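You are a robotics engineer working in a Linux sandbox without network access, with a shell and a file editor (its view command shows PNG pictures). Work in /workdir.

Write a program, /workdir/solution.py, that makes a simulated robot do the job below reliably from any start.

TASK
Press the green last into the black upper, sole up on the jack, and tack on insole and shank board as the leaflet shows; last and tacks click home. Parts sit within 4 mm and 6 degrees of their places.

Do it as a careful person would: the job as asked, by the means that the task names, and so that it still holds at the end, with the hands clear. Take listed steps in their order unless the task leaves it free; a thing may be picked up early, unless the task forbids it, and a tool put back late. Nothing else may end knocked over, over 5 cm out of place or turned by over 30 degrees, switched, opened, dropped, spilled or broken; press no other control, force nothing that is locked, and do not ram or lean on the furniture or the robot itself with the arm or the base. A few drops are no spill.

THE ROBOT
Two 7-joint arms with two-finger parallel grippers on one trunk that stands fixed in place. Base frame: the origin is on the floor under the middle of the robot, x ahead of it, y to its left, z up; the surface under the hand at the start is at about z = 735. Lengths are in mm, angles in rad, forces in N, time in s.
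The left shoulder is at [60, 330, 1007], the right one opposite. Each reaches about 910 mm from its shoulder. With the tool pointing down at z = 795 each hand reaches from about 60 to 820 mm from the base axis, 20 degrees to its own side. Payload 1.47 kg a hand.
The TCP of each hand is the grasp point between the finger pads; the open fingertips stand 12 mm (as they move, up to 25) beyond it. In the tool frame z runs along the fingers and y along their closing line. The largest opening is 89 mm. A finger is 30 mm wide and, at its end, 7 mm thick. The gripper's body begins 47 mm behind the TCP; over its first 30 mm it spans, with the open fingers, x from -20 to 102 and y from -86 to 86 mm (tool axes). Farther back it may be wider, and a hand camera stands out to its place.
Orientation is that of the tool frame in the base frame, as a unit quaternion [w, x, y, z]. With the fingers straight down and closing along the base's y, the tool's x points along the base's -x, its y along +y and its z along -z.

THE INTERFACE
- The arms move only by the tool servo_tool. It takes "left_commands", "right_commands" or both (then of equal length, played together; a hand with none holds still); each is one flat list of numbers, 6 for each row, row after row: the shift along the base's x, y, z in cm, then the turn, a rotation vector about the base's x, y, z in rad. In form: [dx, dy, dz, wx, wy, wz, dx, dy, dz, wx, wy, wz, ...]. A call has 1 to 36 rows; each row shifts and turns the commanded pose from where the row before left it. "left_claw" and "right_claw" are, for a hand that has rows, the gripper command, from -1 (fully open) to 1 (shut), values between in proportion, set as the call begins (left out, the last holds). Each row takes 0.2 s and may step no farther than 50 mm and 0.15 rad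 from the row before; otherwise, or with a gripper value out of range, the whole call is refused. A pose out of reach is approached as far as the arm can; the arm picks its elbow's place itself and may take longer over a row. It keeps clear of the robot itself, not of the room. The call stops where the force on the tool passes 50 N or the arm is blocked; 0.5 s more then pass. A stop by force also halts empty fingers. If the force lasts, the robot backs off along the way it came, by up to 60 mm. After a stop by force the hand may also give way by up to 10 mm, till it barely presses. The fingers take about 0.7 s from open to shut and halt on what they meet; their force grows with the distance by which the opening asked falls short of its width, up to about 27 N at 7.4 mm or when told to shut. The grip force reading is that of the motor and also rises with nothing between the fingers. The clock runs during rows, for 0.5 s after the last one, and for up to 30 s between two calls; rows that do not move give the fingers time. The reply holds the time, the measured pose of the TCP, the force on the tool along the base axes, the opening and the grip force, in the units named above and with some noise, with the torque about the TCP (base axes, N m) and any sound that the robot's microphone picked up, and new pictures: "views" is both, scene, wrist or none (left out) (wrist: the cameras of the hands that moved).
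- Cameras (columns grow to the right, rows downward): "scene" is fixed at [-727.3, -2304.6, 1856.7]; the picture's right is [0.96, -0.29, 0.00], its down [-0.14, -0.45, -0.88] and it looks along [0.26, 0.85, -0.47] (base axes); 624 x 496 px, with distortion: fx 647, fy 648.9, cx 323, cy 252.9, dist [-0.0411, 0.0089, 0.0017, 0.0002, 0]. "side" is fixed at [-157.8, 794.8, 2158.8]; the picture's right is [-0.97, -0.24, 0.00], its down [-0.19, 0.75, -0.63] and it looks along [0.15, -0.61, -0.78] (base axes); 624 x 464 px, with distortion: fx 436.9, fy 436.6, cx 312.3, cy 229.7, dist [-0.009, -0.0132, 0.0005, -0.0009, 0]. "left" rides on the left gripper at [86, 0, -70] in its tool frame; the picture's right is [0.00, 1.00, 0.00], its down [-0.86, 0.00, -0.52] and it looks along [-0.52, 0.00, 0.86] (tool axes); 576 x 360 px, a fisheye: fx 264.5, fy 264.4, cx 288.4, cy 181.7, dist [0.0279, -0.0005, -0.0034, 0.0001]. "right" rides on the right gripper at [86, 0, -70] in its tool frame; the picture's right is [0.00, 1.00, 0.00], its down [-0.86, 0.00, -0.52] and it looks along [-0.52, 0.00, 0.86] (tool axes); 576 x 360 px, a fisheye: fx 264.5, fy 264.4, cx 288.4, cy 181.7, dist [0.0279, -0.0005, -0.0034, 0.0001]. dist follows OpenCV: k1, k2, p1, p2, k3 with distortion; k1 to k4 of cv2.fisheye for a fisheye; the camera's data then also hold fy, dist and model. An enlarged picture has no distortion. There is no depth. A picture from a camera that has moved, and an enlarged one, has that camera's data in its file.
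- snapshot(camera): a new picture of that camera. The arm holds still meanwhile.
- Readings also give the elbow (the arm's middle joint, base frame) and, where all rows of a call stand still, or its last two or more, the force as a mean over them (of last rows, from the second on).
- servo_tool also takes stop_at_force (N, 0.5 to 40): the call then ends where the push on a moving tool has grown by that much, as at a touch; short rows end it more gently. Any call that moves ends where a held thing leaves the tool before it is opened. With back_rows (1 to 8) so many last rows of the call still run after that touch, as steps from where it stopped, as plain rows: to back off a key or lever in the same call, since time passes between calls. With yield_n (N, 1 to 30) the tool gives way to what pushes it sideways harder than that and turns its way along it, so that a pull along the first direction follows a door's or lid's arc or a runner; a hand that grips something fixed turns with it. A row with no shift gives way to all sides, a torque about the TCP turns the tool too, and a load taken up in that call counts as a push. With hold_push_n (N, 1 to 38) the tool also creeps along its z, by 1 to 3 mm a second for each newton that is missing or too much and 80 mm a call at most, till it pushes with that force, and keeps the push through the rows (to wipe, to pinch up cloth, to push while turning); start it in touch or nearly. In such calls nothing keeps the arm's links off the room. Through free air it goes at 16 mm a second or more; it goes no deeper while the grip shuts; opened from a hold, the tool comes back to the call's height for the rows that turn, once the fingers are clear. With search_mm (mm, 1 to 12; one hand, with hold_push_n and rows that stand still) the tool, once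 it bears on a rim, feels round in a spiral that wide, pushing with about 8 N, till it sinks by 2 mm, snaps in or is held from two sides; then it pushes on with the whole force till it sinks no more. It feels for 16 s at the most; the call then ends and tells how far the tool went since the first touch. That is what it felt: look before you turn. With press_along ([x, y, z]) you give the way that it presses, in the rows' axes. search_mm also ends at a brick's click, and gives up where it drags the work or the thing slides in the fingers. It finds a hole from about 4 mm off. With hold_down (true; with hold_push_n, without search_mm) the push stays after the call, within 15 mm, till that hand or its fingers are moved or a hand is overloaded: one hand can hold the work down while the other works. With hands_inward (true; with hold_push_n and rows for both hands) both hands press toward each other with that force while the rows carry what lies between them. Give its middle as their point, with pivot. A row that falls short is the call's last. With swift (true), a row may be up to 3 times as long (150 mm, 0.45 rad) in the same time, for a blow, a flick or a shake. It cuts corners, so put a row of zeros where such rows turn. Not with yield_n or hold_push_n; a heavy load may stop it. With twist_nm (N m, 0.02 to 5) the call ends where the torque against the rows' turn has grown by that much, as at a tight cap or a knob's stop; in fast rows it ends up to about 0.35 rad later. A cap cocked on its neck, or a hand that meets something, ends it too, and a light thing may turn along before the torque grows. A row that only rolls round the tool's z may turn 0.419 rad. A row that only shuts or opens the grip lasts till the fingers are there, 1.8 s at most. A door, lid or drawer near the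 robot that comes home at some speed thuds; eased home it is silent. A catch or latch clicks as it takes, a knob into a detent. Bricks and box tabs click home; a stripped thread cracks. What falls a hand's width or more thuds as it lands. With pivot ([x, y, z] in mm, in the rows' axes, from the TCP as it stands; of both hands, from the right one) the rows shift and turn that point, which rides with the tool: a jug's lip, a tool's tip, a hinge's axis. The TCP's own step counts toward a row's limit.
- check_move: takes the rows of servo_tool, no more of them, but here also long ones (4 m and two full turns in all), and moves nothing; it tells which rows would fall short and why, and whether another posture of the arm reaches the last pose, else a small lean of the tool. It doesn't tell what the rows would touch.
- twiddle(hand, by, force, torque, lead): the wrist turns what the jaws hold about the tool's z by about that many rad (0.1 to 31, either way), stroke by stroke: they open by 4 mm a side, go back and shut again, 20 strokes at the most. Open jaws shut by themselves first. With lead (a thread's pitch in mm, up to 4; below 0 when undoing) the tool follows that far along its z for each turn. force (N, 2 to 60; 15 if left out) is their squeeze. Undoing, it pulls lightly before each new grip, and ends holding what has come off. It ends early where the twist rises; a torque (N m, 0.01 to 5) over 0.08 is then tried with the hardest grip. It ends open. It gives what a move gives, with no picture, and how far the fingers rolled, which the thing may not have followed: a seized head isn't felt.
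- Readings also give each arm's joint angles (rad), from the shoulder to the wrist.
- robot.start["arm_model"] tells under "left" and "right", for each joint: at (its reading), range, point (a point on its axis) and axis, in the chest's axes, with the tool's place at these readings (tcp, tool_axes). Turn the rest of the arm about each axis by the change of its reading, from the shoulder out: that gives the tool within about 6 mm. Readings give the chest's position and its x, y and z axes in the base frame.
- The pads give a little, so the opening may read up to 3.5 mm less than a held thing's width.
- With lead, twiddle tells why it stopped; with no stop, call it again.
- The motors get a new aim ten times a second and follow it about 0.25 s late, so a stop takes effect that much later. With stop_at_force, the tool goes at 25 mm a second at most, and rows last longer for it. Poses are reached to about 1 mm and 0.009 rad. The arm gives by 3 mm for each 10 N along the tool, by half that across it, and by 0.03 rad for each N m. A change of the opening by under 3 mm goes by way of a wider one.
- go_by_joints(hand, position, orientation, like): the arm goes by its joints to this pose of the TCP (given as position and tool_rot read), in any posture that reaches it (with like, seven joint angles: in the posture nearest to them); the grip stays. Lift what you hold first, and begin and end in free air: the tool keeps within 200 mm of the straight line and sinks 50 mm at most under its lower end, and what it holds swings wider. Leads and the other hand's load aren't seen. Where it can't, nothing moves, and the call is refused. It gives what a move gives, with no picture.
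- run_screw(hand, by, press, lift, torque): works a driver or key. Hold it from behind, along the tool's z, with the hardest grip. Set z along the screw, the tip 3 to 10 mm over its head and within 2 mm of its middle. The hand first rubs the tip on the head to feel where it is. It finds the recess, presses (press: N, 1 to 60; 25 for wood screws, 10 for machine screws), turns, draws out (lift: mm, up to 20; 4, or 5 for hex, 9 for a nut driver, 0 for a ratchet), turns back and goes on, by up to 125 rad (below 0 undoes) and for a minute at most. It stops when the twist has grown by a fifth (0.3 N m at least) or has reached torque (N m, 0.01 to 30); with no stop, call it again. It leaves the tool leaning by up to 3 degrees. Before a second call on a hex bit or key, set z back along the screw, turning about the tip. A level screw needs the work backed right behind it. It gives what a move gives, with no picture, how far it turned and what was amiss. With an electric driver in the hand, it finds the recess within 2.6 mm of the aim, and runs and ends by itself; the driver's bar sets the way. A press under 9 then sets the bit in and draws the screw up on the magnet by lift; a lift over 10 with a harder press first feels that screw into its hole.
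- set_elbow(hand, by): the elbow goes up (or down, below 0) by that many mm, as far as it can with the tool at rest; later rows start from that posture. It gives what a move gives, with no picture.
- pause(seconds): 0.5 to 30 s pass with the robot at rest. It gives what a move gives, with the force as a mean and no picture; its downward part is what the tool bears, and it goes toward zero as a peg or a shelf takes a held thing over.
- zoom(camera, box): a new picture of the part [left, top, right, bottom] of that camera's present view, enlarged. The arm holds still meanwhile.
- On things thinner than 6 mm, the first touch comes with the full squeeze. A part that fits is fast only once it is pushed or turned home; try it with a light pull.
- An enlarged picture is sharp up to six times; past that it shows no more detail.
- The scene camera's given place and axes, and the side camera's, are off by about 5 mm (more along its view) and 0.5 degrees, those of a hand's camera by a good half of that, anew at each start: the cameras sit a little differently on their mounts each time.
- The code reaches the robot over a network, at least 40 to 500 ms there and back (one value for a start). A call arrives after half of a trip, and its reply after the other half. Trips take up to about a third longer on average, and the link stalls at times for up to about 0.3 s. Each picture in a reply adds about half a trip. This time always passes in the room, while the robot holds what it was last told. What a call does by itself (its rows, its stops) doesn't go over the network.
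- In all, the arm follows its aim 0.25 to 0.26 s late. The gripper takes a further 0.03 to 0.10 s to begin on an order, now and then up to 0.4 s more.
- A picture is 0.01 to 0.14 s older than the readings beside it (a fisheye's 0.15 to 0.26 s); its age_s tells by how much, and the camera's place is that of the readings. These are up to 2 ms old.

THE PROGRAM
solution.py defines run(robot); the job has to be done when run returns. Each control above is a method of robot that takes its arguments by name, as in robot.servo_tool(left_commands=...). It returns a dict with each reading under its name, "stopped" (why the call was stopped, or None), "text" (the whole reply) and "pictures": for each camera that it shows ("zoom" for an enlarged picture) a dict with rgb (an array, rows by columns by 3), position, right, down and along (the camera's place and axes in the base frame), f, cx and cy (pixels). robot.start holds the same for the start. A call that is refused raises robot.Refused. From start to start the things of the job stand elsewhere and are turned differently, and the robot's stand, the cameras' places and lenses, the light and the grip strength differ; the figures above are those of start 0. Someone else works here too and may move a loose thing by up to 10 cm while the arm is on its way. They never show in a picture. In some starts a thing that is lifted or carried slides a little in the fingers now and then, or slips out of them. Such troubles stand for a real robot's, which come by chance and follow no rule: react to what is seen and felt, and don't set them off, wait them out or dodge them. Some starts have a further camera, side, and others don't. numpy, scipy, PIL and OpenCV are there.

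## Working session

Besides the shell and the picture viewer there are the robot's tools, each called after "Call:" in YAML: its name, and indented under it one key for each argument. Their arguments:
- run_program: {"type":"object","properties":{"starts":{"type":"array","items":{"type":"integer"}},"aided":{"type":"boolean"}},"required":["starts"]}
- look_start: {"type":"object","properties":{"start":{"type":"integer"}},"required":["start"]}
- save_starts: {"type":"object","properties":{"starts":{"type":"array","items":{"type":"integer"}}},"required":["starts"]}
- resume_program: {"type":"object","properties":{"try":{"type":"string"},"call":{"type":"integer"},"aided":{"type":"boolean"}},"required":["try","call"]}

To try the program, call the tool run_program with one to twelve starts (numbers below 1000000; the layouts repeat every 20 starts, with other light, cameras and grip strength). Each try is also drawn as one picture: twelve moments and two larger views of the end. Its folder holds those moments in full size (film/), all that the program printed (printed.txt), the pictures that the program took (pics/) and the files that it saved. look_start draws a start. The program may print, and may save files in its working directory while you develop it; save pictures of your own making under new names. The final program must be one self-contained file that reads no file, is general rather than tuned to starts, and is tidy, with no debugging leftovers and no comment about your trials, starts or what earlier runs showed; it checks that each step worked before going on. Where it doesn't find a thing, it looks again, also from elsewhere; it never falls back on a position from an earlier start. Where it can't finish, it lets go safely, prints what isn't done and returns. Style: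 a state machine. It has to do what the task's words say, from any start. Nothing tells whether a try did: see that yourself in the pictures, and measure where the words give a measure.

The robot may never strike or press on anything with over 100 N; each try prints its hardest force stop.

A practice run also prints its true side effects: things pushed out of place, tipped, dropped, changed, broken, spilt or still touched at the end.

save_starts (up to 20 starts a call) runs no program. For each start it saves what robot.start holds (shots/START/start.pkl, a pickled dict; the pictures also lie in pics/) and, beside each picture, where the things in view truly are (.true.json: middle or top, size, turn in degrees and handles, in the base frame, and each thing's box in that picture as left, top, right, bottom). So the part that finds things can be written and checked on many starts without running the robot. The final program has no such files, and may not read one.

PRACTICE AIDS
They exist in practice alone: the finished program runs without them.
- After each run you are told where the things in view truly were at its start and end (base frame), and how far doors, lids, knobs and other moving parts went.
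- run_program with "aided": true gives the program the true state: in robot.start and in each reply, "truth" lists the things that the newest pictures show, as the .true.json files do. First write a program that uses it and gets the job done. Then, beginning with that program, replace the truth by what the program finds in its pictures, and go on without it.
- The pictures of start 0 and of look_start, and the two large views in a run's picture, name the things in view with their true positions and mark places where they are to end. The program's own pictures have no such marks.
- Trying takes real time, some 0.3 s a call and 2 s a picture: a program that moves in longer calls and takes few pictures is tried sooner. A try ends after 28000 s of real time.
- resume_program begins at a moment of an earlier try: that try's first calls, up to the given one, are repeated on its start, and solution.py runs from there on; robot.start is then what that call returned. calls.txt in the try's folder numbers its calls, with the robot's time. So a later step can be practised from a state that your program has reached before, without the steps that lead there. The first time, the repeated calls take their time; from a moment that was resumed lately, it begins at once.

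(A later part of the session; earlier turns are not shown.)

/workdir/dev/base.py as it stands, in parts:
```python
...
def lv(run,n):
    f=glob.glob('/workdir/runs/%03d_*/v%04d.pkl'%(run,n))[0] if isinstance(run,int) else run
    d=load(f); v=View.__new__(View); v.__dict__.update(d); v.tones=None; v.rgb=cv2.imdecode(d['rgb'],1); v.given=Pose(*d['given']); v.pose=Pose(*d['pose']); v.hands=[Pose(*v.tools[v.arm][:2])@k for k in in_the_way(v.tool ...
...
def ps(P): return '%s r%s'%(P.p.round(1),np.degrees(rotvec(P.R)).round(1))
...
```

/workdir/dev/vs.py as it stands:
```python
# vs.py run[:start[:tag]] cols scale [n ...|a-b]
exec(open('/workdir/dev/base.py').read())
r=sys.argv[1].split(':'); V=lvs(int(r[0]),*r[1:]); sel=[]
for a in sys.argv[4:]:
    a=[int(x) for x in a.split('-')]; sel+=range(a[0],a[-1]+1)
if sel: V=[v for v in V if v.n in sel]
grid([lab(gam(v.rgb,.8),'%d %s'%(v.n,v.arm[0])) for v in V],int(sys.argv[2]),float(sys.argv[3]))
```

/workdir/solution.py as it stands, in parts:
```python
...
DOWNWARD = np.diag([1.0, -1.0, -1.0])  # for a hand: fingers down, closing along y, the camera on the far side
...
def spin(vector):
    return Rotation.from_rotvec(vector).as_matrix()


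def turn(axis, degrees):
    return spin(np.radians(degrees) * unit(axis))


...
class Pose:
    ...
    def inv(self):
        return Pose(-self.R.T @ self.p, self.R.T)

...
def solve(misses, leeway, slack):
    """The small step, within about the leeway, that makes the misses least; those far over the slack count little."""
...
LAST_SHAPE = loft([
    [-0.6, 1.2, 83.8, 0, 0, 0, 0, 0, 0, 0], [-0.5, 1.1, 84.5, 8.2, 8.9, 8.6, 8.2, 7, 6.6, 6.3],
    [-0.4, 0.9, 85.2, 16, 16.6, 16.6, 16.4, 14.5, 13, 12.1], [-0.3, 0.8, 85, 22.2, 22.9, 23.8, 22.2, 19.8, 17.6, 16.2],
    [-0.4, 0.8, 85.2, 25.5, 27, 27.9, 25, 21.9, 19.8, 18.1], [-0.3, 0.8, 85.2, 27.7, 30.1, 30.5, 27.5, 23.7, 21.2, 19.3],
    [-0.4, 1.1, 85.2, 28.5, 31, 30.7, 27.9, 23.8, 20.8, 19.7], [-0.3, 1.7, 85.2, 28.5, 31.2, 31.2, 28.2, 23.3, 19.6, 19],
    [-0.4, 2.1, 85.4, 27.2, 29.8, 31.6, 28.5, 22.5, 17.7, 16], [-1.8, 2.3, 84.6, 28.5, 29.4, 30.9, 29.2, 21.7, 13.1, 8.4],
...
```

Call:
run_program:
  starts: [12]
  aided: true

```text
start 12: the program ran to its end; ended at 665 s after 395 calls; force stops 0; side effects: none; picture: runs/021_start12/film.png
truly, at the start (base frame, mm): moulded upper middle [421.0, 197.0, 773.0], turned 0.0 degrees; punched insole middle [421.0, -92.0, 750.0], turned 0.0 degrees; shank board middle [366.0, -182.0, 750.0], turned 0.0 degrees; tack-holed last middle [356.0, 317.0, 777.0], turned -4.0 degrees; insole tack middle [236.0, -183.0, 741.0], turned -135.0 degrees; insole tack middle [254.0, -250.0, 741.0], turned 10.0 degrees; insole tack middle [500.0, -252.0, 741.0], turned -166.0 degrees; cork filler middle [435.0, -338.0, 751.0], turned 0.0 degrees; tan lift middle [424.0, -425.0, 752.0], turned 0.0 degrees; tack block middle [380.0, -250.0, 746.0], turned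 -90.0 degrees; ribbed heel tip middle [348.0, -425.0, 753.0], turned -90.0 degrees; steel shank strip middle [310.0, -338.0, 750.0], turned 0.0 degrees; dark lift middle [502.0, -425.0, 752.0], turned 0.0 degrees; soling parts board middle [385.0, -440.0, 742.0], turned -90.0 degrees; chestnut lift middle [270.0, -425.0, 752.0], turned 0.0 degrees; left-foot leather outsole middle [385.0, -530.0, 751.0], turned 0.0 degrees
truly, at the end (base frame, mm): moulded upper middle [410.0, 55.0, 820.0], turned 0.0 degrees; punched insole middle [412.0, 55.0, 861.0], turned -1.0 degrees; shank board middle [362.0, 56.0, 864.0], turned -1.0 degrees; tack-holed last middle [410.0, 54.0, 817.0], turned 0.0 degrees; insole tack middle [486.0, 54.0, 863.0], turned -1.0 degrees; insole tack middle [316.0, 55.0, 866.0], turned 1.0 degrees; insole tack middle [411.0, 55.0, 866.0], turned -180.0 degrees; ribbed heel tip middle [348.0, -425.0, 753.0], turned -90.0 degrees; steel shank strip middle [310.0, -338.0, 750.0], turned 0.0 degrees; tan lift middle [424.0, -425.0, 752.0], turned 0.0 degrees; cork filler middle [435.0, -338.0, 751.0], turned 0.0 degrees; chestnut lift middle [270.0, -425.0, 752.0], turned 0.0 degrees; soling parts board middle [385.0, -440.0, 742.0], turned -90.0 degrees; tack block middle [380.0, -250.0, 746.0], turned -90.0 degrees; dark lift middle [502.0, -425.0, 752.0], turned 0.0 degrees; left-foot leather outsole middle [385.0, -530.0, 751.0], turned 0.0 degrees
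215] touch [358.9  58.1 881.7]
219 t387 CHECK_SHEET insole
   [226] fit_holes n6 [411.4  54.9 862.5] r[ 0.   0.3 -0.8] miss 0.13
done: insole
   truth punched insole [411.0, 55.0, 861.0] -1.0 0
226 t396 PICK_SHEET shank board
   [232] fit_holes n4 [ 415.3 -181.9  752. ] r[ 0.   0.  -0.1] miss 0.32
   [242] take right [ 362.2 -181.9  770.1] gap 44.5 asked 39.0
   truth shank board [366.0, -182.0, 750.0] 0.0 0
244 t427 LAY_SHEET shank board
   [252] fit_holes n4 [410.5  54.1 881.8] r[-0.1 -0.  -0.6] miss 0.46
   [260] fit_holes n4 [410.6  54.8 872.1] r[ 0.3 -0.2 -0.6] miss 0.48
   [261] touch [358.4  55.6 886.9]
265 t450 CHECK_SHEET shank board
   [272] fit_holes n4 [411.7  55.2 865.5] r[ 0.   0.2 -0.8] miss 0.14
done: shank board
   truth shank board [362.0, 56.0, 864.0] -1.0 0
272 t459 FIND_TACK waist tack
   [280] fit_tack head [ 497.2 -243.6  741.6] az -76 el -2
280 t473 PICK_TACK waist tack
   [286] touch [ 494.7 -235.1  760.2]
   [288] take right [ 494.6 -235.1  760.4] gap 12.4 asked 0.0
290 t491 DRIVE_TACK waist tack
   [298] fit_held_tack tip [411.3  53.6 873.5] in tool [-33.3   0.2  18.6] askew 3.6
   [298] triangulate [411.2  55.3 865.6]
   [305] fit_held_tack tip [411.2  55.7 871.7] in tool [-33.4   0.1  18.9] askew 3.6
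   [305] triangulate [411.4  55.1 865.4]
   [306] touch [411.3  37.9 884.2] heard: snap
done: waist tack
309 t516 FIND_TACK heel tack
   [318] fit_tack head [ 255.9 -258.4  741.3] az 100 el 1
318 t534 PICK_TACK heel tack
   [329] touch [ 256.7 -267.   760.3]
   [331] take left [ 257.6 -267.   760.3] gap 12.4 asked 0.0
333 t559 DRIVE_TACK heel tack
   [341] fit_held_tack tip [316.8  55.9 873. ] in tool [-33.8   0.1  18.9] askew 2.0
   [341] triangulate [316.6  56.  865.4]
   [342] touch [316.3  74.5 883.8] heard: snap
done: heel tack
345 t581 FIND_TACK toe tack
   [353] fit_tack head [ 230.2 -176.5  741.8] az -45 el 0
353 t594 PICK_TACK toe tack
   [364] touch [ 224.  -169.7  760.2]
   [366] take left [ 223.9 -169.7  760.2] gap 12.5 asked 0.0
368 t619 DRIVE_TACK toe tack
   [376] fit_held_tack tip [487.8  53.5 869.2] in tool [-33.4  -0.7  18.9] askew 0.5
   [376] triangulate [486.8  54.5 862.6]
   [383] fit_held_tack tip [486.4  54.4 868.3] in tool [-33.4  -0.6  18.4] askew 0.6
   [383] triangulate [486.8  54.4 862.6]
   [384] touch [486.   73.1 880.7] heard: snap
done: toe tack
387 t645 INSPECT 
waist tack: [-0.9 -0.6  0.9] mm from its place
heel tack: [-1.2 -0.9  1.1] mm from its place
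toe tack: [-0.8 -0.3  1.1] mm from its place
```

```bash
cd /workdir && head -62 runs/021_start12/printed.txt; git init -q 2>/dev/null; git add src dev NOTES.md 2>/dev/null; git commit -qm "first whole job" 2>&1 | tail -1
```

```text
0 t0 SURVEY clearing of the jack
26 t55 CALIBRATE clearing of the jack
   [48] fit_mount n[21, 13] [0.6 0.  1.5] r[ 0.1 -0.3 -0. ] miss 0.17
48 t93 CALIBRATE clearing of the jack
   [71] fit_mount n[21, 14] [-2.1  0.2 -2.3] r[ 0.  0. -0.] miss 0.25
71 t132 FIND_TACK clearing of the jack
done: clearing of the jack
71 t132 PICK_SHOE upper
   [81] fit_shape 0.91 mid [420.1 198.7 771.8] [419.4 197.8 735.1] r[-0.2 -0.2 -0.3]
   [84] fit_shape 0.91 mid [420.5 199.1 772.1] [419.8 198.2 735.3] r[-0.3 -0.1 -0.3]
   [86] take left [384.2 196.4 797.3] gap 64.7 asked 0.0
   truth moulded upper [421.0, 197.0, 773.0] 0.0 180
87 t164 TURN_SHOE upper
   [94] fit_shape 0.82 mid [421.2 163.7 959.4] [420.2 127.  959.7] r[-89.3   1.1   0.4]
   [94] fit_shape 0.82 mid [421.2 163.7 959.4] [420.2 127.  959.7] r[-89.3   1.1   0.4]
   [97] take right [404.1 131.8 963.1] gap 76.1 asked 0.0
   truth moulded upper [422.0, 166.0, 959.0] 0.0 90
100 t192 SEAT_SHOE upper
   [107] fit_shape 0.85 mid [408.7  52.7 941.6] [408.2  53.6 978.3] r[-0.2  0.6  1.3]
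   [107] fit_shape 0.84 mid [408.6  52.7 941.5] [408.1  53.6 978.3] r[-0.2  0.6  1.3]
   [110] touch [391.1  58.5 854.3]
   truth moulded upper [410.0, 52.0, 940.0] 0.0 1
112 t215 CHECK_UPPER upper
   [119] fit_shape 0.76 mid [409.9  53.7 823. ] [408.8  53.6 859.8] r[ 1.4 -0.5 -0.8]
done: upper
   truth moulded upper [410.0, 54.0, 820.0] -1.0 0
119 t225 PICK_SHOE last
   [128] fit_shape 0.76 mid [355.1 317.4 776.9] [353.9 317.1 733.8] r[-0.3 -0.4 -4.1]
   [131] fit_shape 0.91 mid [357.4 318.  777.1] [356.2 317.7 734. ] r[-0.2 -0.4 -3.8]
   [133] take left [314.4 319.8 788.8] gap 57.1 asked 0.0
   truth tack-holed last [356.0, 317.0, 777.0] -4.0 180
134 t256 TURN_SHOE last
   [141] fit_shape 0.13 mid [424.2 288.5 963.4] [423.8 245.3 963.2] r[-89.4  -0.3   2. ]
   [141] fit_shape 0.83 mid [413.9 254.2 955.5] [386.1 221.3 955.7] r[-84.9  32.8 -26.9]
   [145] take right [399.3 249.2 961.9] gap 61.2 asked 0.0
   truth tack-holed last [414.0, 255.0, 955.0] -38.0 90
149 t292 SEAT_SHOE last
   [156] fit_shape 0.84 mid [410.2  53.4 934. ] [405.5  52.2 976.9] r[ 1.9 -4.3  0.1]
   [156] fit_shape 0.85 mid [410.2  53.4 934. ] [405.5  52.2 976.9] r[ 1.8 -4.3  0.1]
   [160] touch [388.9  58.5 880. ]
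   truth tack-holed last [411.0, 53.0, 934.0] -1.0 4
162 t316 PRESS_LAST last
   [165] touch [365.7  55.3 882.9] heard: snap
   [174] fit_holes n6 [411.1  54.6 859.7] r[ 0.   0.2 -0.7] miss 0.27
done: last
   truth tack-holed last [410.0, 54.0, 817.0] -1.0 0
174 t332 PICK_SHEET insole
   [180] fit_holes n6 [420.2 -92.1 751.8] r[-0.  -0.1 -0.3] miss 0.20
   [187] take right [367.4 -90.9 768.9] gap 54.2 asked 47.8
   truth punched insole [421.0, -92.0, 750.0] 0.0 0
189 t358 LAY_SHEET insole
   [198] fit_holes n5 [411.3  50.4 878.6] r[-0.1  0.6 -3.7] miss 0.15
   [206] fit_holes n5 [410.5  54.2 868.4] r[ 0.   0.2 -0.9] miss 0.16
   [214] fit_holes n5 [410.8  54.6 868.8] r[ 0.   0.  -0.5] miss 0.15
   [215] touch [358.9  58.1 881.7]
219 t387 CHECK_SHEET insole
   [226] fit_holes n6 [411.4  54.9 862.5] r[ 0.   0.3 -0.8] miss 0.13
done: insole
   truth punched insole [411.0, 55.0, 861.0] -1.0 0
226 t396 PICK_SHEET shank board
   [232] fit_holes n4 [ 415.3 -181.9  752. ] r[ 0.   0.  -0.1] miss 0.32
   [242] take right [ 362.2 -181.9  770.1] gap 44.5 asked 39.0
bash: line 104: git: command not found
```

View /workdir/runs/021_start12/film.png

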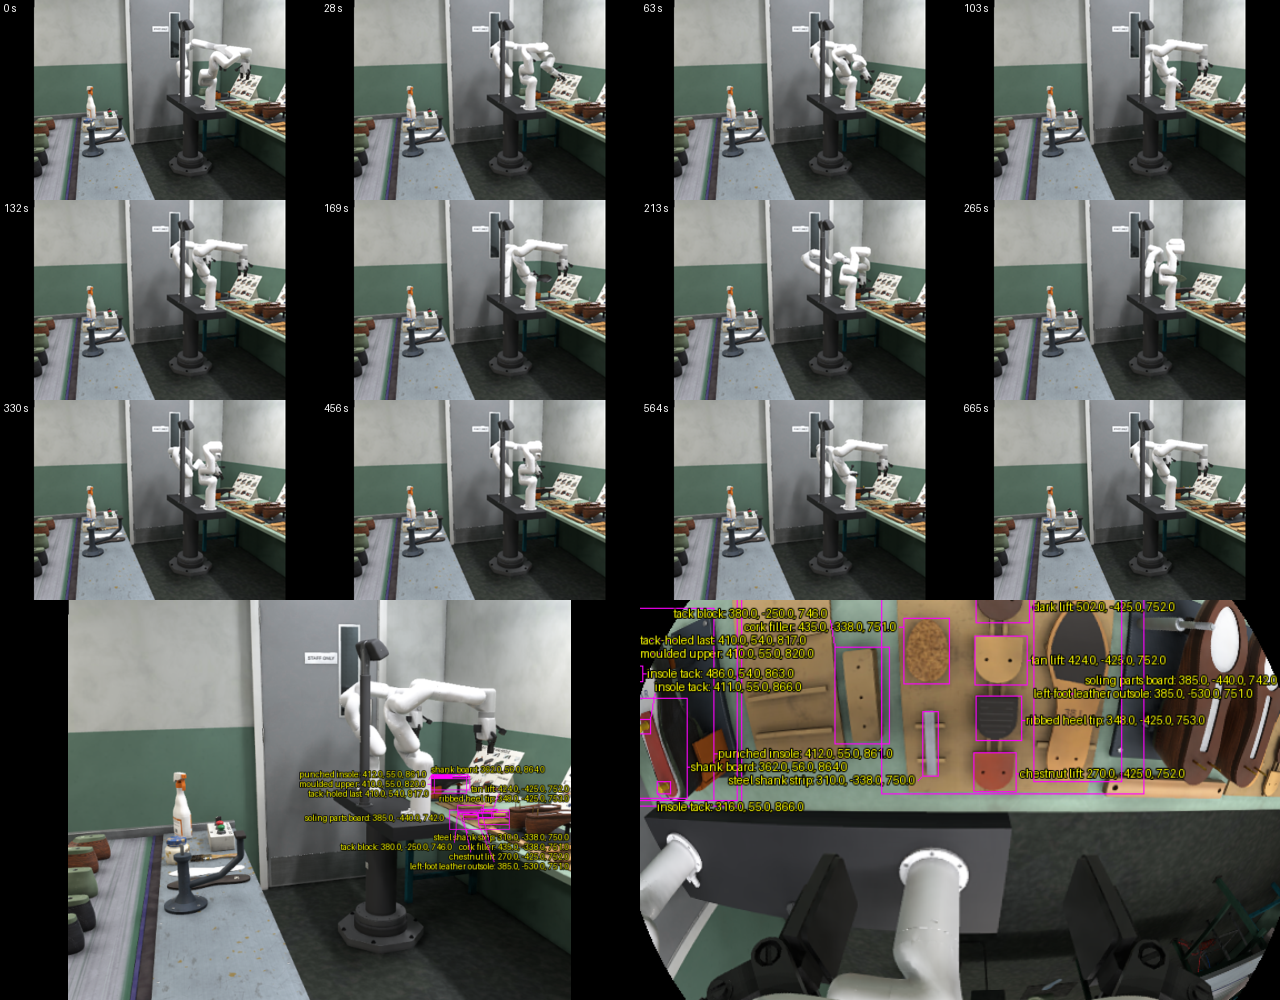

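```bash
cd /workdir && ls -l --time-style=full-iso runs/021_start12 | awk '{print $7,$9}' | sort | sed -n '2,4p;$p'; ls -l --time-style=full-iso runs/020_start12 | awk '{print $7,$9}' | sort | sed -n '2,3p;$p'; nproc; cat src/22_tables.py; sed -n 1,60p src/20_shapes.py; mkdir -p bak && cp -r src bak/src_021
```

```text
00:00:00.000000000 calls.txt
00:00:00.000000000 film.png
20:11:37.558419296 solution.py
20:26:46.396156181 film
00:00:00.000000000 calls.txt
00:00:00.000000000 film.png
20:09:29.628114300 film
2

UPPER_SHAPE = loft([
    [-0.8, 0.1, 71.1, 0, 0, 0, 0, 0, 0, 0], [-0.5, 0.2, 73.4, 9.3, 8.6, 8.9, 8.5, 7.7, 7, 6.7],
    [-0.3, 0.2, 73, 19.6, 19, 19.1, 18.2, 16.8, 15.6, 15], [-0.3, 0.3, 72.5, 27.7, 26.5, 26.4, 25.3, 23.2, 21.5, 20.4],
    [-0.4, 0.3, 71.9, 33.2, 31.4, 31.1, 29.7, 26.5, 24.4, 23.4], [-0.8, 0.4, 71.2, 36.5, 35.1, 34.2, 31.9, 28.7, 26.1, 25],
    [-1.2, 0.5, 70.3, 37.1, 35.9, 34.6, 31.9, 29, 26.3, 25.2], [-1.8, 0.7, 69.7, 36, 35.2, 34, 31.6, 28.6, 25.9, 24.8],
    [-2.9, 0.7, 69.7, 35, 33.8, 32.7, 30.9, 28.1, 25.1, 24.5], [-4.1, 0.9, 70.2, 35.2, 34.1, 32.8, 31, 29, 24.9, 21.9],
    [-3.6, 1, 63.3, 38.7, 37.1, 35.9, 34.1, 31.9, 23.7, 15.6], [-2.1, 1.2, 53.1, 43.2, 41.8, 40.9, 39.1, 34.1, 20, 2.6],
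    [-0.2, 1.3, 45.4, 47.7, 46.1, 45.7, 43.6, 35.6, 22.2, 3.5], [1.3, 1.6, 41.1, 48.1, 46.6, 46.6, 45.3, 37.9, 23.1, 4.5],
    [2.3, 1.7, 37.6, 43.7, 43.3, 43.2, 42.1, 37.6, 22.6, 5.5], [3.1, 1.8, 35.5, 37.2, 37.5, 37.6, 36.8, 33.9, 21.4, 6.6],
    [3.3, 1.9, 33.8, 30.5, 31, 31.1, 30.5, 28.8, 20.4, 7.5], [3.2, 1.9, 33.1, 22.8, 23.5, 23.3, 22.9, 22.6, 18.4, 7.6],
    [3, 1.8, 32.6, 15.6, 15.4, 15.3, 15.1, 14.9, 13.7, 6.5], [2.5, 1.7, 32.9, 7.2, 6.1, 6.1, 6.2, 6.3, 6.8, 3.7],
    [2, 1.7, 30.9, 0, 0, 0, 0, 0, 0, 0],
], [[-130.9, -128.1, -127.8, -126.6, -123.2, -120.5, -119.1], [132.5, 130.3, 129.8, 129.8, 129.5, 129.9, 129.8]])

LAST_SHAPE = loft([
    [-0.6, 1.2, 83.8, 0, 0, 0, 0, 0, 0, 0], [-0.5, 1.1, 84.5, 8.2, 8.9, 8.6, 8.2, 7, 6.6, 6.3],
    [-0.4, 0.9, 85.2, 16, 16.6, 16.6, 16.4, 14.5, 13, 12.1], [-0.3, 0.8, 85, 22.2, 22.9, 23.8, 22.2, 19.8, 17.6, 16.2],
    [-0.4, 0.8, 85.2, 25.5, 27, 27.9, 25, 21.9, 19.8, 18.1], [-0.3, 0.8, 85.2, 27.7, 30.1, 30.5, 27.5, 23.7, 21.2, 19.3],
    [-0.4, 1.1, 85.2, 28.5, 31, 30.7, 27.9, 23.8, 20.8, 19.7], [-0.3, 1.7, 85.2, 28.5, 31.2, 31.2, 28.2, 23.3, 19.6, 19],
    [-0.4, 2.1, 85.4, 27.2, 29.8, 31.6, 28.5, 22.5, 17.7, 16], [-1.8, 2.3, 84.6, 28.5, 29.4, 30.9, 29.2, 21.7, 13.1, 8.4],
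    [-2.6, 2.1, 69.9, 31.1, 32, 32.5, 31.5, 24, 8.3, 0.9], [-2.4, 1.6, 57.5, 36, 36.5, 36.4, 35.9, 27.9, 10, 1],
    [-1, 1.2, 48.3, 39.7, 40.6, 40.2, 40, 27.6, 11.6, 1], [0.4, 1.2, 42.8, 40.6, 41.7, 40.8, 39, 26.8, 12.4, 1],
    [1.5, 1.6, 39.2, 37.2, 38.3, 37.4, 34.9, 26.3, 12.5, 1], [1.7, 2.7, 36.5, 31.3, 32.3, 32.1, 29.9, 24.4, 11.6, 1],
    [2.1, 4.2, 34.8, 24.8, 25.8, 25.5, 23.7, 20, 10.1, 1], [2.2, 6, 33.5, 17.9, 19, 18.5, 17.2, 14.3, 7.7, 1.1],
    [2, 7.7, 32.7, 11, 11.6, 11.7, 11.1, 9.1, 5.4, 1.1], [1.5, 9.3, 32.2, 5.3, 5.7, 5.9, 5.7, 4.8, 3.1, 1.1],
    [0.9, 11, 32.1, 0, 0, 0, 0, 0, 0, 0],
], [[-121.1, -122.6, -123.9, -121.7, -117.3, -114.2, -112.8], [126.7, 126.8, 126.3, 125.1, 120, 112.3, 106.1]])

# ---------------------------------------------------------------- shapes and how they are fitted to pictures


class Solid:
    """A shape given as rings of corners, one behind the other."""

    def __init__(self, corners):
        self.corners = corners
        step = np.roll(corners, -1, 1) - corners
        self.points = np.concatenate([corners + step * k / 3 for k in range(3)], 1).reshape(-1, 3)
        self.middle = (self.points.min(0) + self.points.max(0)) / 2

    def mask(self, view, pose):
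        rings = np.clip(view.project(pose @ self.corners), -2000, 3000)
        mask = np.zeros(view.rgb.shape[:2], np.uint8)
        for a, b in zip(rings, rings[1:]):
            fill(mask, np.concatenate([a, b]))
        return mask

    def outline(self, view, pose, mask):
        """The points on the silhouette (their numbers) and the outward normals in the picture."""
        contours = cv2.findContours(mask, cv2.RETR_EXTERNAL, cv2.CHAIN_APPROX_NONE)[0]
        edge = max(contours, key=len)[:, 0].astype(float) if contours else np.zeros((0, 2))
        normal = unit((np.roll(edge, -5, 0) - np.roll(edge, 5, 0))[:, ::-1] * [-1, 1])
        keep = view.shows(edge, 6) & (np.arange(len(edge)) % 5 == 0)
        edge, normal = edge[keep], normal[keep]
        pixels = view.project(pose @ self.points)
        near = cKDTree(pixels).query(edge, 5)[1]
        outmost = np.einsum("ikj,ij->ik", pixels[near], normal).argmax(1)
        return near[np.arange(len(near)), outmost], normal


def loft(table, ends):
    """A shoe-shaped solid: x to the toe, z from the sole to the ankle, origin in the middle of the sole.

    Each row of the table is a cross-section from heel to toe: its middle y, the z of its sole and top, and its half
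    width at seven levels. The ends give the x of heel and toe at those levels.
    """
    table, (back, front) = np.array(table, float), np.array(ends, float)
    at = np.linspace(0, 1, 3 * len(table) - 2)
    rows = PchipInterpolator(np.linspace(0, 1, len(table)), table)(at)
    x = back + (front - back) * (1 - np.cos(np.pi * at[:, None])) / 2
    sole, top, middle, half = rows[:, 1:2], rows[:, 2:3], rows[:, :1], rows[:, 3:]
    z = sole + 6 * (np.arange(7) > 0) + np.array([0, 0, 0.2, 0.45, 0.7, 0.9, 1]) * (top - sole - 6)
    left, right = (np.stack([x, middle + side * half, z], -1) for side in (1, -1))
    return Solid(np.concatenate([left, right[:, ::-1]], 1))


def lathe(stations, radii):
    """A solid that is round about x."""
    x = np.linspace(stations[0], stations[-1], 21)[:, None]
    radius, about = np.interp(x, stations, radii), np.linspace(0, 2 * np.pi, 20, endpoint=False)
    return Solid(np.stack([x + 0 * about, radius * np.cos(about), radius * np.sin(about)], -1))


def fill(mask, pixels):
    cv2.fillConvexPoly(mask, cv2.convexHull(np.round(pixels * 8).astype(np.int32)), 1, cv2.LINE_8, 3)


def disc(radius):
```

```bash
cd /workdir && python dev/vs.py 21 4 0.5 124-157
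```

```text
(no output)
```

View /workdir/tmp/m.png

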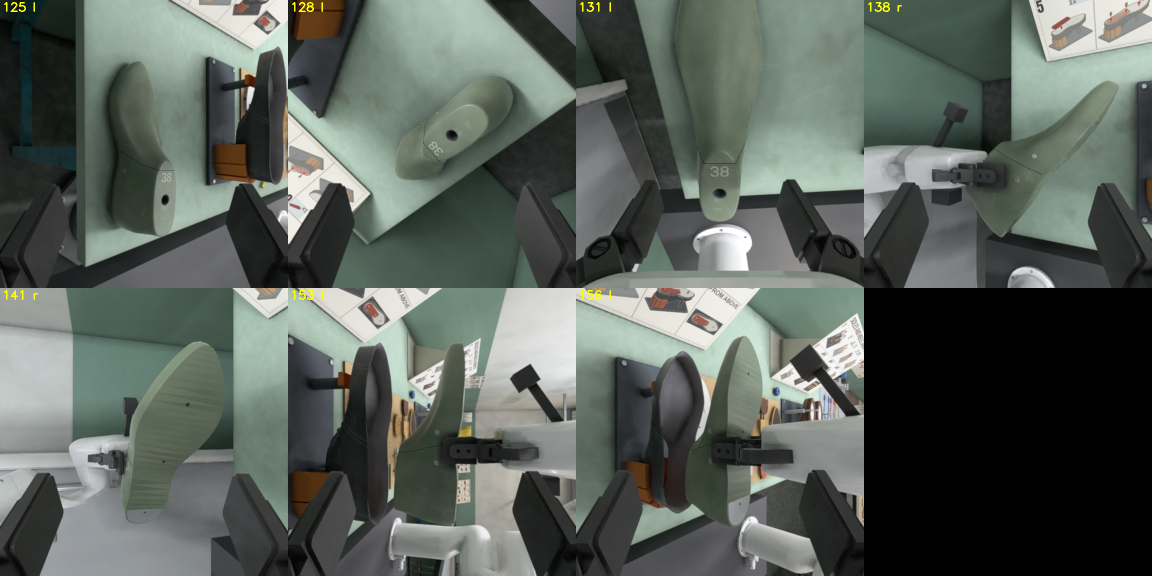

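```bash
cd /workdir && cat > tmp/t.py <<'P'
exec(open('/workdir/dev/base.py').read())
v=lv(21,138); T=Pose(*v.tools['left'][:2]); print(v.tools['left'][2])
P=Pose([386.1,221.3,955.7],spin(np.radians([-84.9,32.8,-26.9])))
h1=T.inv@P; h0=Pose([314.4,319.8,788.8],turn(Z,-4.1)@DOWNWARD).inv@Pose([356.2,317.7,734],turn(Z,-3.8))
D=h0.inv@h1; print(ps(h0),ps(h1),ps(D))
A=(np.eye(3)-D.R)[np.ix_([0,2],[0,2])]; print('pivot',np.linalg.solve(A,D.p[[0,2]]))
print('gravity dir in last',h1.R.T@Z)
# volume centroid
c=LAST_SHAPE.corners; from scipy.spatial import ConvexHull,Delaunay
g=np.stack(np.meshgrid(np.arange(-125,128,2.),np.arange(-44,44,2.),np.arange(0,86,2.)),-1).reshape(-1,3); ins=np.zeros(len(g),bool)
for a,b in zip(c,c[1:]):
    try: ins|=Delaunay(np.vstack([a,b])).find_simplex(g)>=0
    except: pass
print('centroid',g[ins].mean(0))
for z in range(4,86,6): print(z,[int(2*np.ptp(g[ins&(g[:,0]==x)&(g[:,2]==z)][:,1])/2) if (ins&(g[:,0]==x)&(g[:,2]==z)).any() else 0 for x in range(-75,30,10)])
P
python tmp/t.py; grep -rn "last" runs/008*/solution.py | head -20
```

```text
56.7
[41.8 -0.9 54.8] r[180.   -0.5   0. ] [ 5.4 -4.8 81.4] r[-168.8    5.7  -58.6] [-36.4   4.1 -26.6] r[ 1.4 38.3  3.4]
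pivot [-56.62  39.  ]
gravity dir in last [ 0.62 -0.04 -0.78]
centroid [-19.22  -0.6   31.88]
4 [58, 58, 56, 56, 54, 54, 56, 58, 62, 66, 72]
10 [60, 60, 60, 60, 58, 58, 56, 60, 64, 68, 72]
16 [60, 60, 60, 60, 60, 58, 60, 60, 64, 68, 72]
22 [60, 60, 60, 60, 60, 60, 60, 62, 64, 68, 72]
28 [58, 58, 60, 60, 60, 58, 60, 60, 64, 68, 72]
34 [56, 56, 56, 58, 58, 58, 60, 60, 62, 64, 64]
40 [54, 56, 56, 56, 56, 58, 56, 58, 58, 58, 56]
46 [52, 52, 52, 52, 54, 54, 52, 52, 52, 48, 28]
52 [50, 50, 50, 50, 50, 50, 48, 48, 42, 24, 0]
58 [48, 48, 48, 48, 46, 46, 44, 38, 22, 0, 0]
64 [46, 46, 44, 44, 42, 42, 40, 26, 0, 0, 0]
70 [44, 44, 44, 42, 40, 34, 32, 6, 0, 0, 0]
76 [40, 40, 40, 38, 36, 30, 20, 0, 0, 0, 0]
82 [38, 38, 38, 36, 32, 22, 0, 0, 0, 0, 0]
15:        s.r=robot; s.last=robot.start; s.n=0
17:        return np.array(s.last[h+'_position'],float),quat_R(s.last[h+'_tool_rot'])
31:            s.last=s.r.servo_tool(**a,**kw)
32:            if s.last['stopped']: break
34:        return s.last
36:        L=s.last
39:        s.last=s.r.servo_tool(**{h+'_commands':[0.]*6*n,h+'_claw':c}); s.show(h,'grip'); return s.last
43:            for k in('_position','_tool_rot','_finger_gap'): d[h+k]=s.last.get(h+k)
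68:    d.last=d.r.go_by_joints(hand=h,position=[float(x) for x in P],orientation=R_quat(R),like=[float(x) for x in q]); d.show(h,'jump'); return d.last
75:def tr(r,names=('moulded upper','tack-holed last')):
138:    flip(d,'tack-holed last',-25,55,-15,20,85,'l')
141:    tr(d.snap('right','x'),['tack-holed last'])
```

```bash
cd /workdir && cut -c1-170 runs/008*/printed.txt | head -40; sed -n 100,145p runs/008*/solution.py | cut -c1-200
```

```text
 right t 121.7 [430.4, -29.9, 999.6] [0.002, 1.0, -0.001, 0.0] F [0.0, -0.2, 0.1] T [-0.02, -0.01, 0.0] gap 88.8 0.0 q [0.424, 0.007, 0.26, 1.939, -0.005, 1.199, 0.688] N
jump left t 124.5 [462.9, 153.5, 1055.7] [0.001, 0.963, 0.0, 0.269] F [0.2, -0.6, 0.1] T [0.0, 0.03, -0.02] gap 89.0 0.1 q [0.082, -0.52, 0.372, 2.438, -0.073, 0.698, 0.4
jump right t 127.1 [399.6, -330.0, 1049.5] [0.001, 1.0, 0.001, 0.0] F [0.2, 0.8, 1.3] T [-0.01, 0.0, 0.03] gap 88.8 0.0 q [0.003, -0.475, -0.002, 2.255, -0.002, 1.363, 0.
jump left t 129.3 [425.6, 417.1, 940.1] [0.001, 1.0, -0.017, 0.001] F [-0.8, 0.2, -0.6] T [-0.01, -0.02, 0.0] gap 89.0 0.1 q [-0.08, -0.288, -0.147, 2.416, -0.047, 1.011,
 left t 136.2 [426.0, 417.3, 791.0] [0.0, 1.0, -0.018, 0.001] F [0.2, -0.8, -0.3] T [0.0, -0.02, 0.0] gap 89.0 0.0 q [-0.073, 0.04, -0.159, 2.588, 0.014, 0.513, -0.279] N
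grip left t 139.4 [426.4, 417.8, 791.5] [0.0, 1.0, -0.019, 0.001] F [-1.1, -0.6, 3.3] T [0.03, -0.07, -0.1] gap 59.1 28.1 q [-0.075, 0.038, -0.159, 2.587, 0.012, 0.515, -
   truth {'name': 'tack-holed last', 'centre': [452.0, 420.0, 777.0], 'size': [252.0, 85.0, 85.0], 'yaw': -2.0, 'tilt': 180, 'foot_top_z': [735.0, 820.0]}
 left t 142.4 [426.6, 415.1, 918.3] [0.0, 1.0, -0.015, -0.002] F [0.6, -0.5, -5.4] T [0.03, 0.09, 0.03] gap 59.1 26.5 q [-0.077, -0.253, -0.145, 2.449, -0.045, 0.948, -0.
   truth {'name': 'tack-holed last', 'centre': [451.0, 418.0, 906.0], 'size': [252.0, 85.0, 85.0], 'yaw': -2.0, 'tilt': 163, 'foot_top_z': [829.0, 983.0]}
weight [-0.3, -0.5, -5.1] [-0.04, 0.05, 0.02]
 left t 148.5 [450.0, 90.5, 989.7] [0.705, 0.709, -0.002, 0.002] F [-0.6, -0.2, -4.1] T [0.13, 0.0, -0.01] gap 59.1 26.7 q [0.19, 0.126, -0.216, 2.412, 1.562, 1.6, -0.97]
   truth {'name': 'tack-holed last', 'centre': [473.0, 78.0, 987.0], 'size': [252.0, 85.0, 85.0], 'yaw': 17.0, 'tilt': 90, 'foot_top_z': [944.0, 1030.0]}
jump right t 152.2 [460.5, -94.9, 989.9] [-0.706, 0.708, 0.002, 0.001] F [0.1, -0.4, 0.0] T [0.03, 0.01, -0.03] gap 88.8 0.0 q [-0.049, 0.154, 0.017, 2.375, 1.541, 1.587,
   truth {'name': 'tack-holed last', 'centre': [474.0, 78.0, 987.0], 'size': [252.0, 85.0, 85.0], 'yaw': 17.0, 'tilt': 90, 'foot_top_z': [944.0, 1030.0]}
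 right t 161.1 [459.0, 35.4, 989.8] [-0.706, 0.708, -0.001, -0.002] F [-0.2, -0.1, 0.3] T [-0.01, 0.0, -0.04] gap 88.8 0.1 q [0.14, 0.208, 0.19, 2.306, 1.813, 1.349, -0.9
grip right t 164.1 [459.0, 35.3, 990.5] [0.709, -0.705, 0.0, 0.002] F [-0.8, -0.2, 3.2] T [-0.14, 0.03, -0.02] gap 60.9 27.1 q [0.138, 0.211, 0.19, 2.304, 1.815, 1.358, -
 left t 164.1 [449.5, 90.7, 989.5] [0.707, 0.708, -0.001, 0.001] F [0.0, 0.7, -7.1] T [0.41, 0.05, 0.03] gap 59.1 27.7 q [0.19, 0.127, -0.216, 2.416, 1.566, 1.606, -0.972
grip left t 169.0 [448.6, 90.6, 989.2] [0.707, 0.707, -0.001, 0.001] F [-0.7, -0.7, 0.4] T [0.0, 0.02, 0.02] gap 88.3 0.1 q [0.188, 0.127, -0.216, 2.417, 1.566, 1.607, -0
   truth {'name': 'tack-holed last', 'centre': [474.0, 79.0, 984.0], 'size': [252.0, 85.0, 85.0], 'yaw': 17.0, 'tilt': 90, 'foot_top_z': [942.0, 1027.0]}
 left t 171.3 [449.6, 229.6, 991.3] [0.707, 0.708, 0.0, 0.001] F [0.6, -0.3, 0.2] T [0.02, 0.0, 0.03] gap 88.3 0.1 q [-0.033, 0.216, -0.382, 2.299, 1.281, 1.869, -0.993] 
   truth {'name': 'tack-holed last', 'centre': [474.0, 79.0, 984.0], 'size': [252.0, 85.0, 85.0], 'yaw': 17.0, 'tilt': 90, 'foot_top_z': [942.0, 1027.0]}
 right t 176.1 [449.9, -0.4, 991.4] [-0.004, 1.0, -0.001, 0.001] F [-0.5, -0.4, -0.4] T [-0.01, 0.01, -0.01] gap 60.9 27.5 q [0.351, 0.124, 0.37, 1.833, -0.045, 1.189, 0.
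   truth {'name': 'tack-holed last', 'centre': [473.0, -5.0, 949.0], 'size': [252.0, 85.0, 85.0], 'yaw': 0.0, 'tilt': 4, 'foot_top_z': [898.0, 999.0]}
 right t 180.9 [470.6, 19.1, 1000.6] [-0.706, 0.708, -0.001, -0.001] F [0.6, 0.3, -4.4] T [-0.14, -0.01, 0.0] gap 60.9 27.7 q [0.124, 0.194, 0.157, 2.286, 1.772, 1.375, -
jump left t 184.0 [447.1, 54.9, 1195.7] [0.0, 0.963, -0.002, 0.269] F [0.1, 0.5, 0.3] T [0.02, -0.01, 0.0] gap 88.3 0.0 q [0.152, -0.351, 0.497, 1.874, -0.175, 1.145, 0.6
jump left t 186.5 [447.5, 152.7, 1169.4] [0.251, 0.93, 0.069, 0.26] F [0.4, 0.1, -0.5] T [-0.01, 0.02, -0.01] gap 88.3 0.1 q [0.183, -0.67, 0.11, 2.344, 0.466, 0.813, 0.2
jump left t 189.2 [447.2, 224.4, 1098.3] [0.482, 0.834, 0.136, 0.233] F [-0.4, -0.7, 0.6] T [0.0, -0.01, 0.01] gap 88.3 0.1 q [0.129, -0.703, -0.199, 2.637, 1.161, 0.855,
jump left t 191.7 [448.1, 250.9, 1000.4] [0.681, 0.682, 0.189, 0.19] F [-0.1, 0.5, 0.2] T [-0.04, 0.0, -0.03] gap 88.3 0.0 q [-0.136, -0.208, -0.312, 2.745, 1.618, 1.459,
jump left t 194.7 [537.2, 209.1, 1114.5] [0.417, 0.901, 0.118, -0.009] F [-0.2, 0.1, -0.4] T [-0.01, 0.01, 0.01] gap 88.3 0.2 q [-0.012, -0.056, -0.106, 1.892, 0.871, 1.4
NO IK left [ 367.59009554  193.61061835 1081.61552865]
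jump left t 197.7 [533.9, 54.2, 1192.8] [0.0, 0.999, 0.0, 0.054] F [-0.3, -1.0, -0.8] T [0.01, 0.03, 0.02] gap 88.3 0.0 q [0.445, 0.304, 0.155, 1.019, -0.108, 1.731, 0.56
jump left t 201.1 [368.5, 55.7, 1161.3] [0.0, 0.881, 0.001, 0.473] F [0.5, -0.4, -0.1] T [-0.01, 0.01, -0.01] gap 88.3 0.0 q [0.038, -0.946, 0.719, 2.452, -0.079, 0.684, 
 right t 204.1 [470.5, 39.9, 1009.6] [-0.384, 0.923, 0.002, 0.003] F [-0.3, 0.8, -3.7] T [-0.11, 0.03, -0.03] gap 60.9 27.6 q [0.283, 0.012, 0.257, 2.107, 0.972, 0.82, -0
jump left t 206.0 [447.7, 176.9, 1144.6] [0.291, 0.918, 0.081, 0.256] F [-0.1, 0.2, 0.1] T [-0.02, 0.03, 0.01] gap 88.3 0.2 q [0.201, -0.705, 0.024, 2.45, 0.581, 0.764, 0
jump left t 208.6 [448.4, 242.2, 1067.4] [0.519, 0.812, 0.145, 0.225] F [-0.3, 0.2, 0.0] T [-0.02, -0.01, 0.0] gap 88.3 0.1 q [0.058, -0.628, -0.253, 2.679, 1.281, 0.958,
jump left t 211.2 [447.8, 260.8, 985.0] [0.68, 0.682, 0.188, 0.192] F [0.8, 0.0, 0.7] T [-0.03, -0.03, 0.0] gap 88.3 0.1 q [-0.185, -0.136, -0.302, 2.73, 1.599, 1.504, -1
jump left t 213.9 [555.5, 250.1, 1004.1] [0.588, 0.777, 0.165, -0.153] F [-1.0, 0.1, -0.9] T [0.01, -0.03, 0.02] gap 88.3 0.1 q [-0.377, 0.361, 0.07, 1.861, 1.124, 1.669,
NO IK left [359.159876   217.96092426 966.55974934]
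 right t 216.9 [470.3, 40.9, 1019.5] [-0.003, 1.0, -0.002, -0.003] F [-0.2, 0.6, -4.3] T [0.03, 0.0, -0.01] gap 60.9 28.1 q [0.478, 0.271, 0.298, 1.562, -0.073, 1.321, 0.
jump left t 219.2 [447.0, 223.8, 1052.1] [0.554, 0.789, 0.154, 0.219] F [0.2, 0.2, -0.4] T [0.01, 0.0, 0.04] gap 88.3 0.0 q [0.037, -0.586, -0.213, 2.723, 1.438, 0.995, -
            q=np.clip(q+dq*min(1,0.4/np.abs(dq).max()),s.lo+.03,s.hi-.03)
        return None
def flip(d,name,dx1,z1,dx2,over2,H,tag,present=True):
    robot=d.r
    U=things(robot.start,name)[0]; u=np.array(U['centre'])
    R=Rz(U['yaw'])@FAR; g=u+Rz(U['yaw'])@[dx1,0,0]; g[2]=735+z1
    jump(d,'left',g+[0,0,150],R)
    d.go('left',g,R,claw=-1,stop_at_force=10); d.snap('left',tag+'g0')
    d.grip('left',1); tr(d.snap('left',tag+'g1'),[name])
    d.go('left',g+[0,0,130],R); tr(d.snap('left',tag+'g2'),[name])
    r=robot.pause(seconds=1);print('weight',r['left_wrist_force'],r['left_torque'])
    hp=np.array([450,90,990.])
    d.go('left',hp,Rx(-90)@FAR); tr(d.snap('left',tag+'g3'),[name])
    # sole plane is z1 beyond the left TCP
    sole=hp+[0,-z1,0]
    t=sole+[dx2-dx1,over2-20,0]
    jump(d,'right',t+[0,-130,0],Rx(90)@FAR); tr(d.snap('right',tag+'h0'),[name]); d.snap('side',tag+'h0s')
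    zc(d,'right',tag+'h0z',150)
    d.go('right',t,Rx(90)@FAR,stop_at_force=8); d.snap('right',tag+'h1')
    d.grip('right',1); d.show('left'); d.snap('right',tag+'h2'); d.snap('left',tag+'h2l')
    d.grip('left',-1); tr(d.snap('right',tag+'h3'),[name])
    d.go('left',hp+[0,140,0]); tr(d.snap('left',tag+'h4'),[name])
    d.go('right',[450,0,990],FAR); tr(d.snap('right',tag+'h5'),[name]); d.snap('left',tag+'h6')
def views(d,tag,cx):
    # right hand holds the part; its middle is cx along tool x and 35 along z
    i=0
    for roll,P in((90,[470,20,1000]),(45,[470,40,1010]),(0,[470,40,1020])):
        R=Rx(roll)@FAR; d.go('right',P,R); c=np.array(P)+R@[cx,0,35]
        for az,tilt in {90:((90,0),(90,30),(90,60),(90,90),(60,60),(120,60),(0,25),(180,25)),45:((90,35),(90,65),(90,90),(60,90),(120,90)),0:((90,70),(90,100),(60,90),(120,90))}[roll]:
            if jump(d,'left',*camview(c,300,az,tilt)) is not None:
                zc(d,'left',tag+'%02d'%i,140)
            i+=1
    jump(d,'left',[420,400,1050],FAR)
def run(robot):
    d=Dev(robot)
    d.go('right',[430,-30,1000],FAR)
    jump(d,'left',*camview([500,154,830],330,0,0)); zc(d,'left','top_u',140)
    jump(d,'right',[400,-330,1050],FAR)
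    flip(d,'tack-holed last',-25,55,-15,20,85,'l')
    views(d,'ml',15)
    d.go('right',[450,0,1000],FAR)
    tr(d.snap('right','x'),['tack-holed last'])
```

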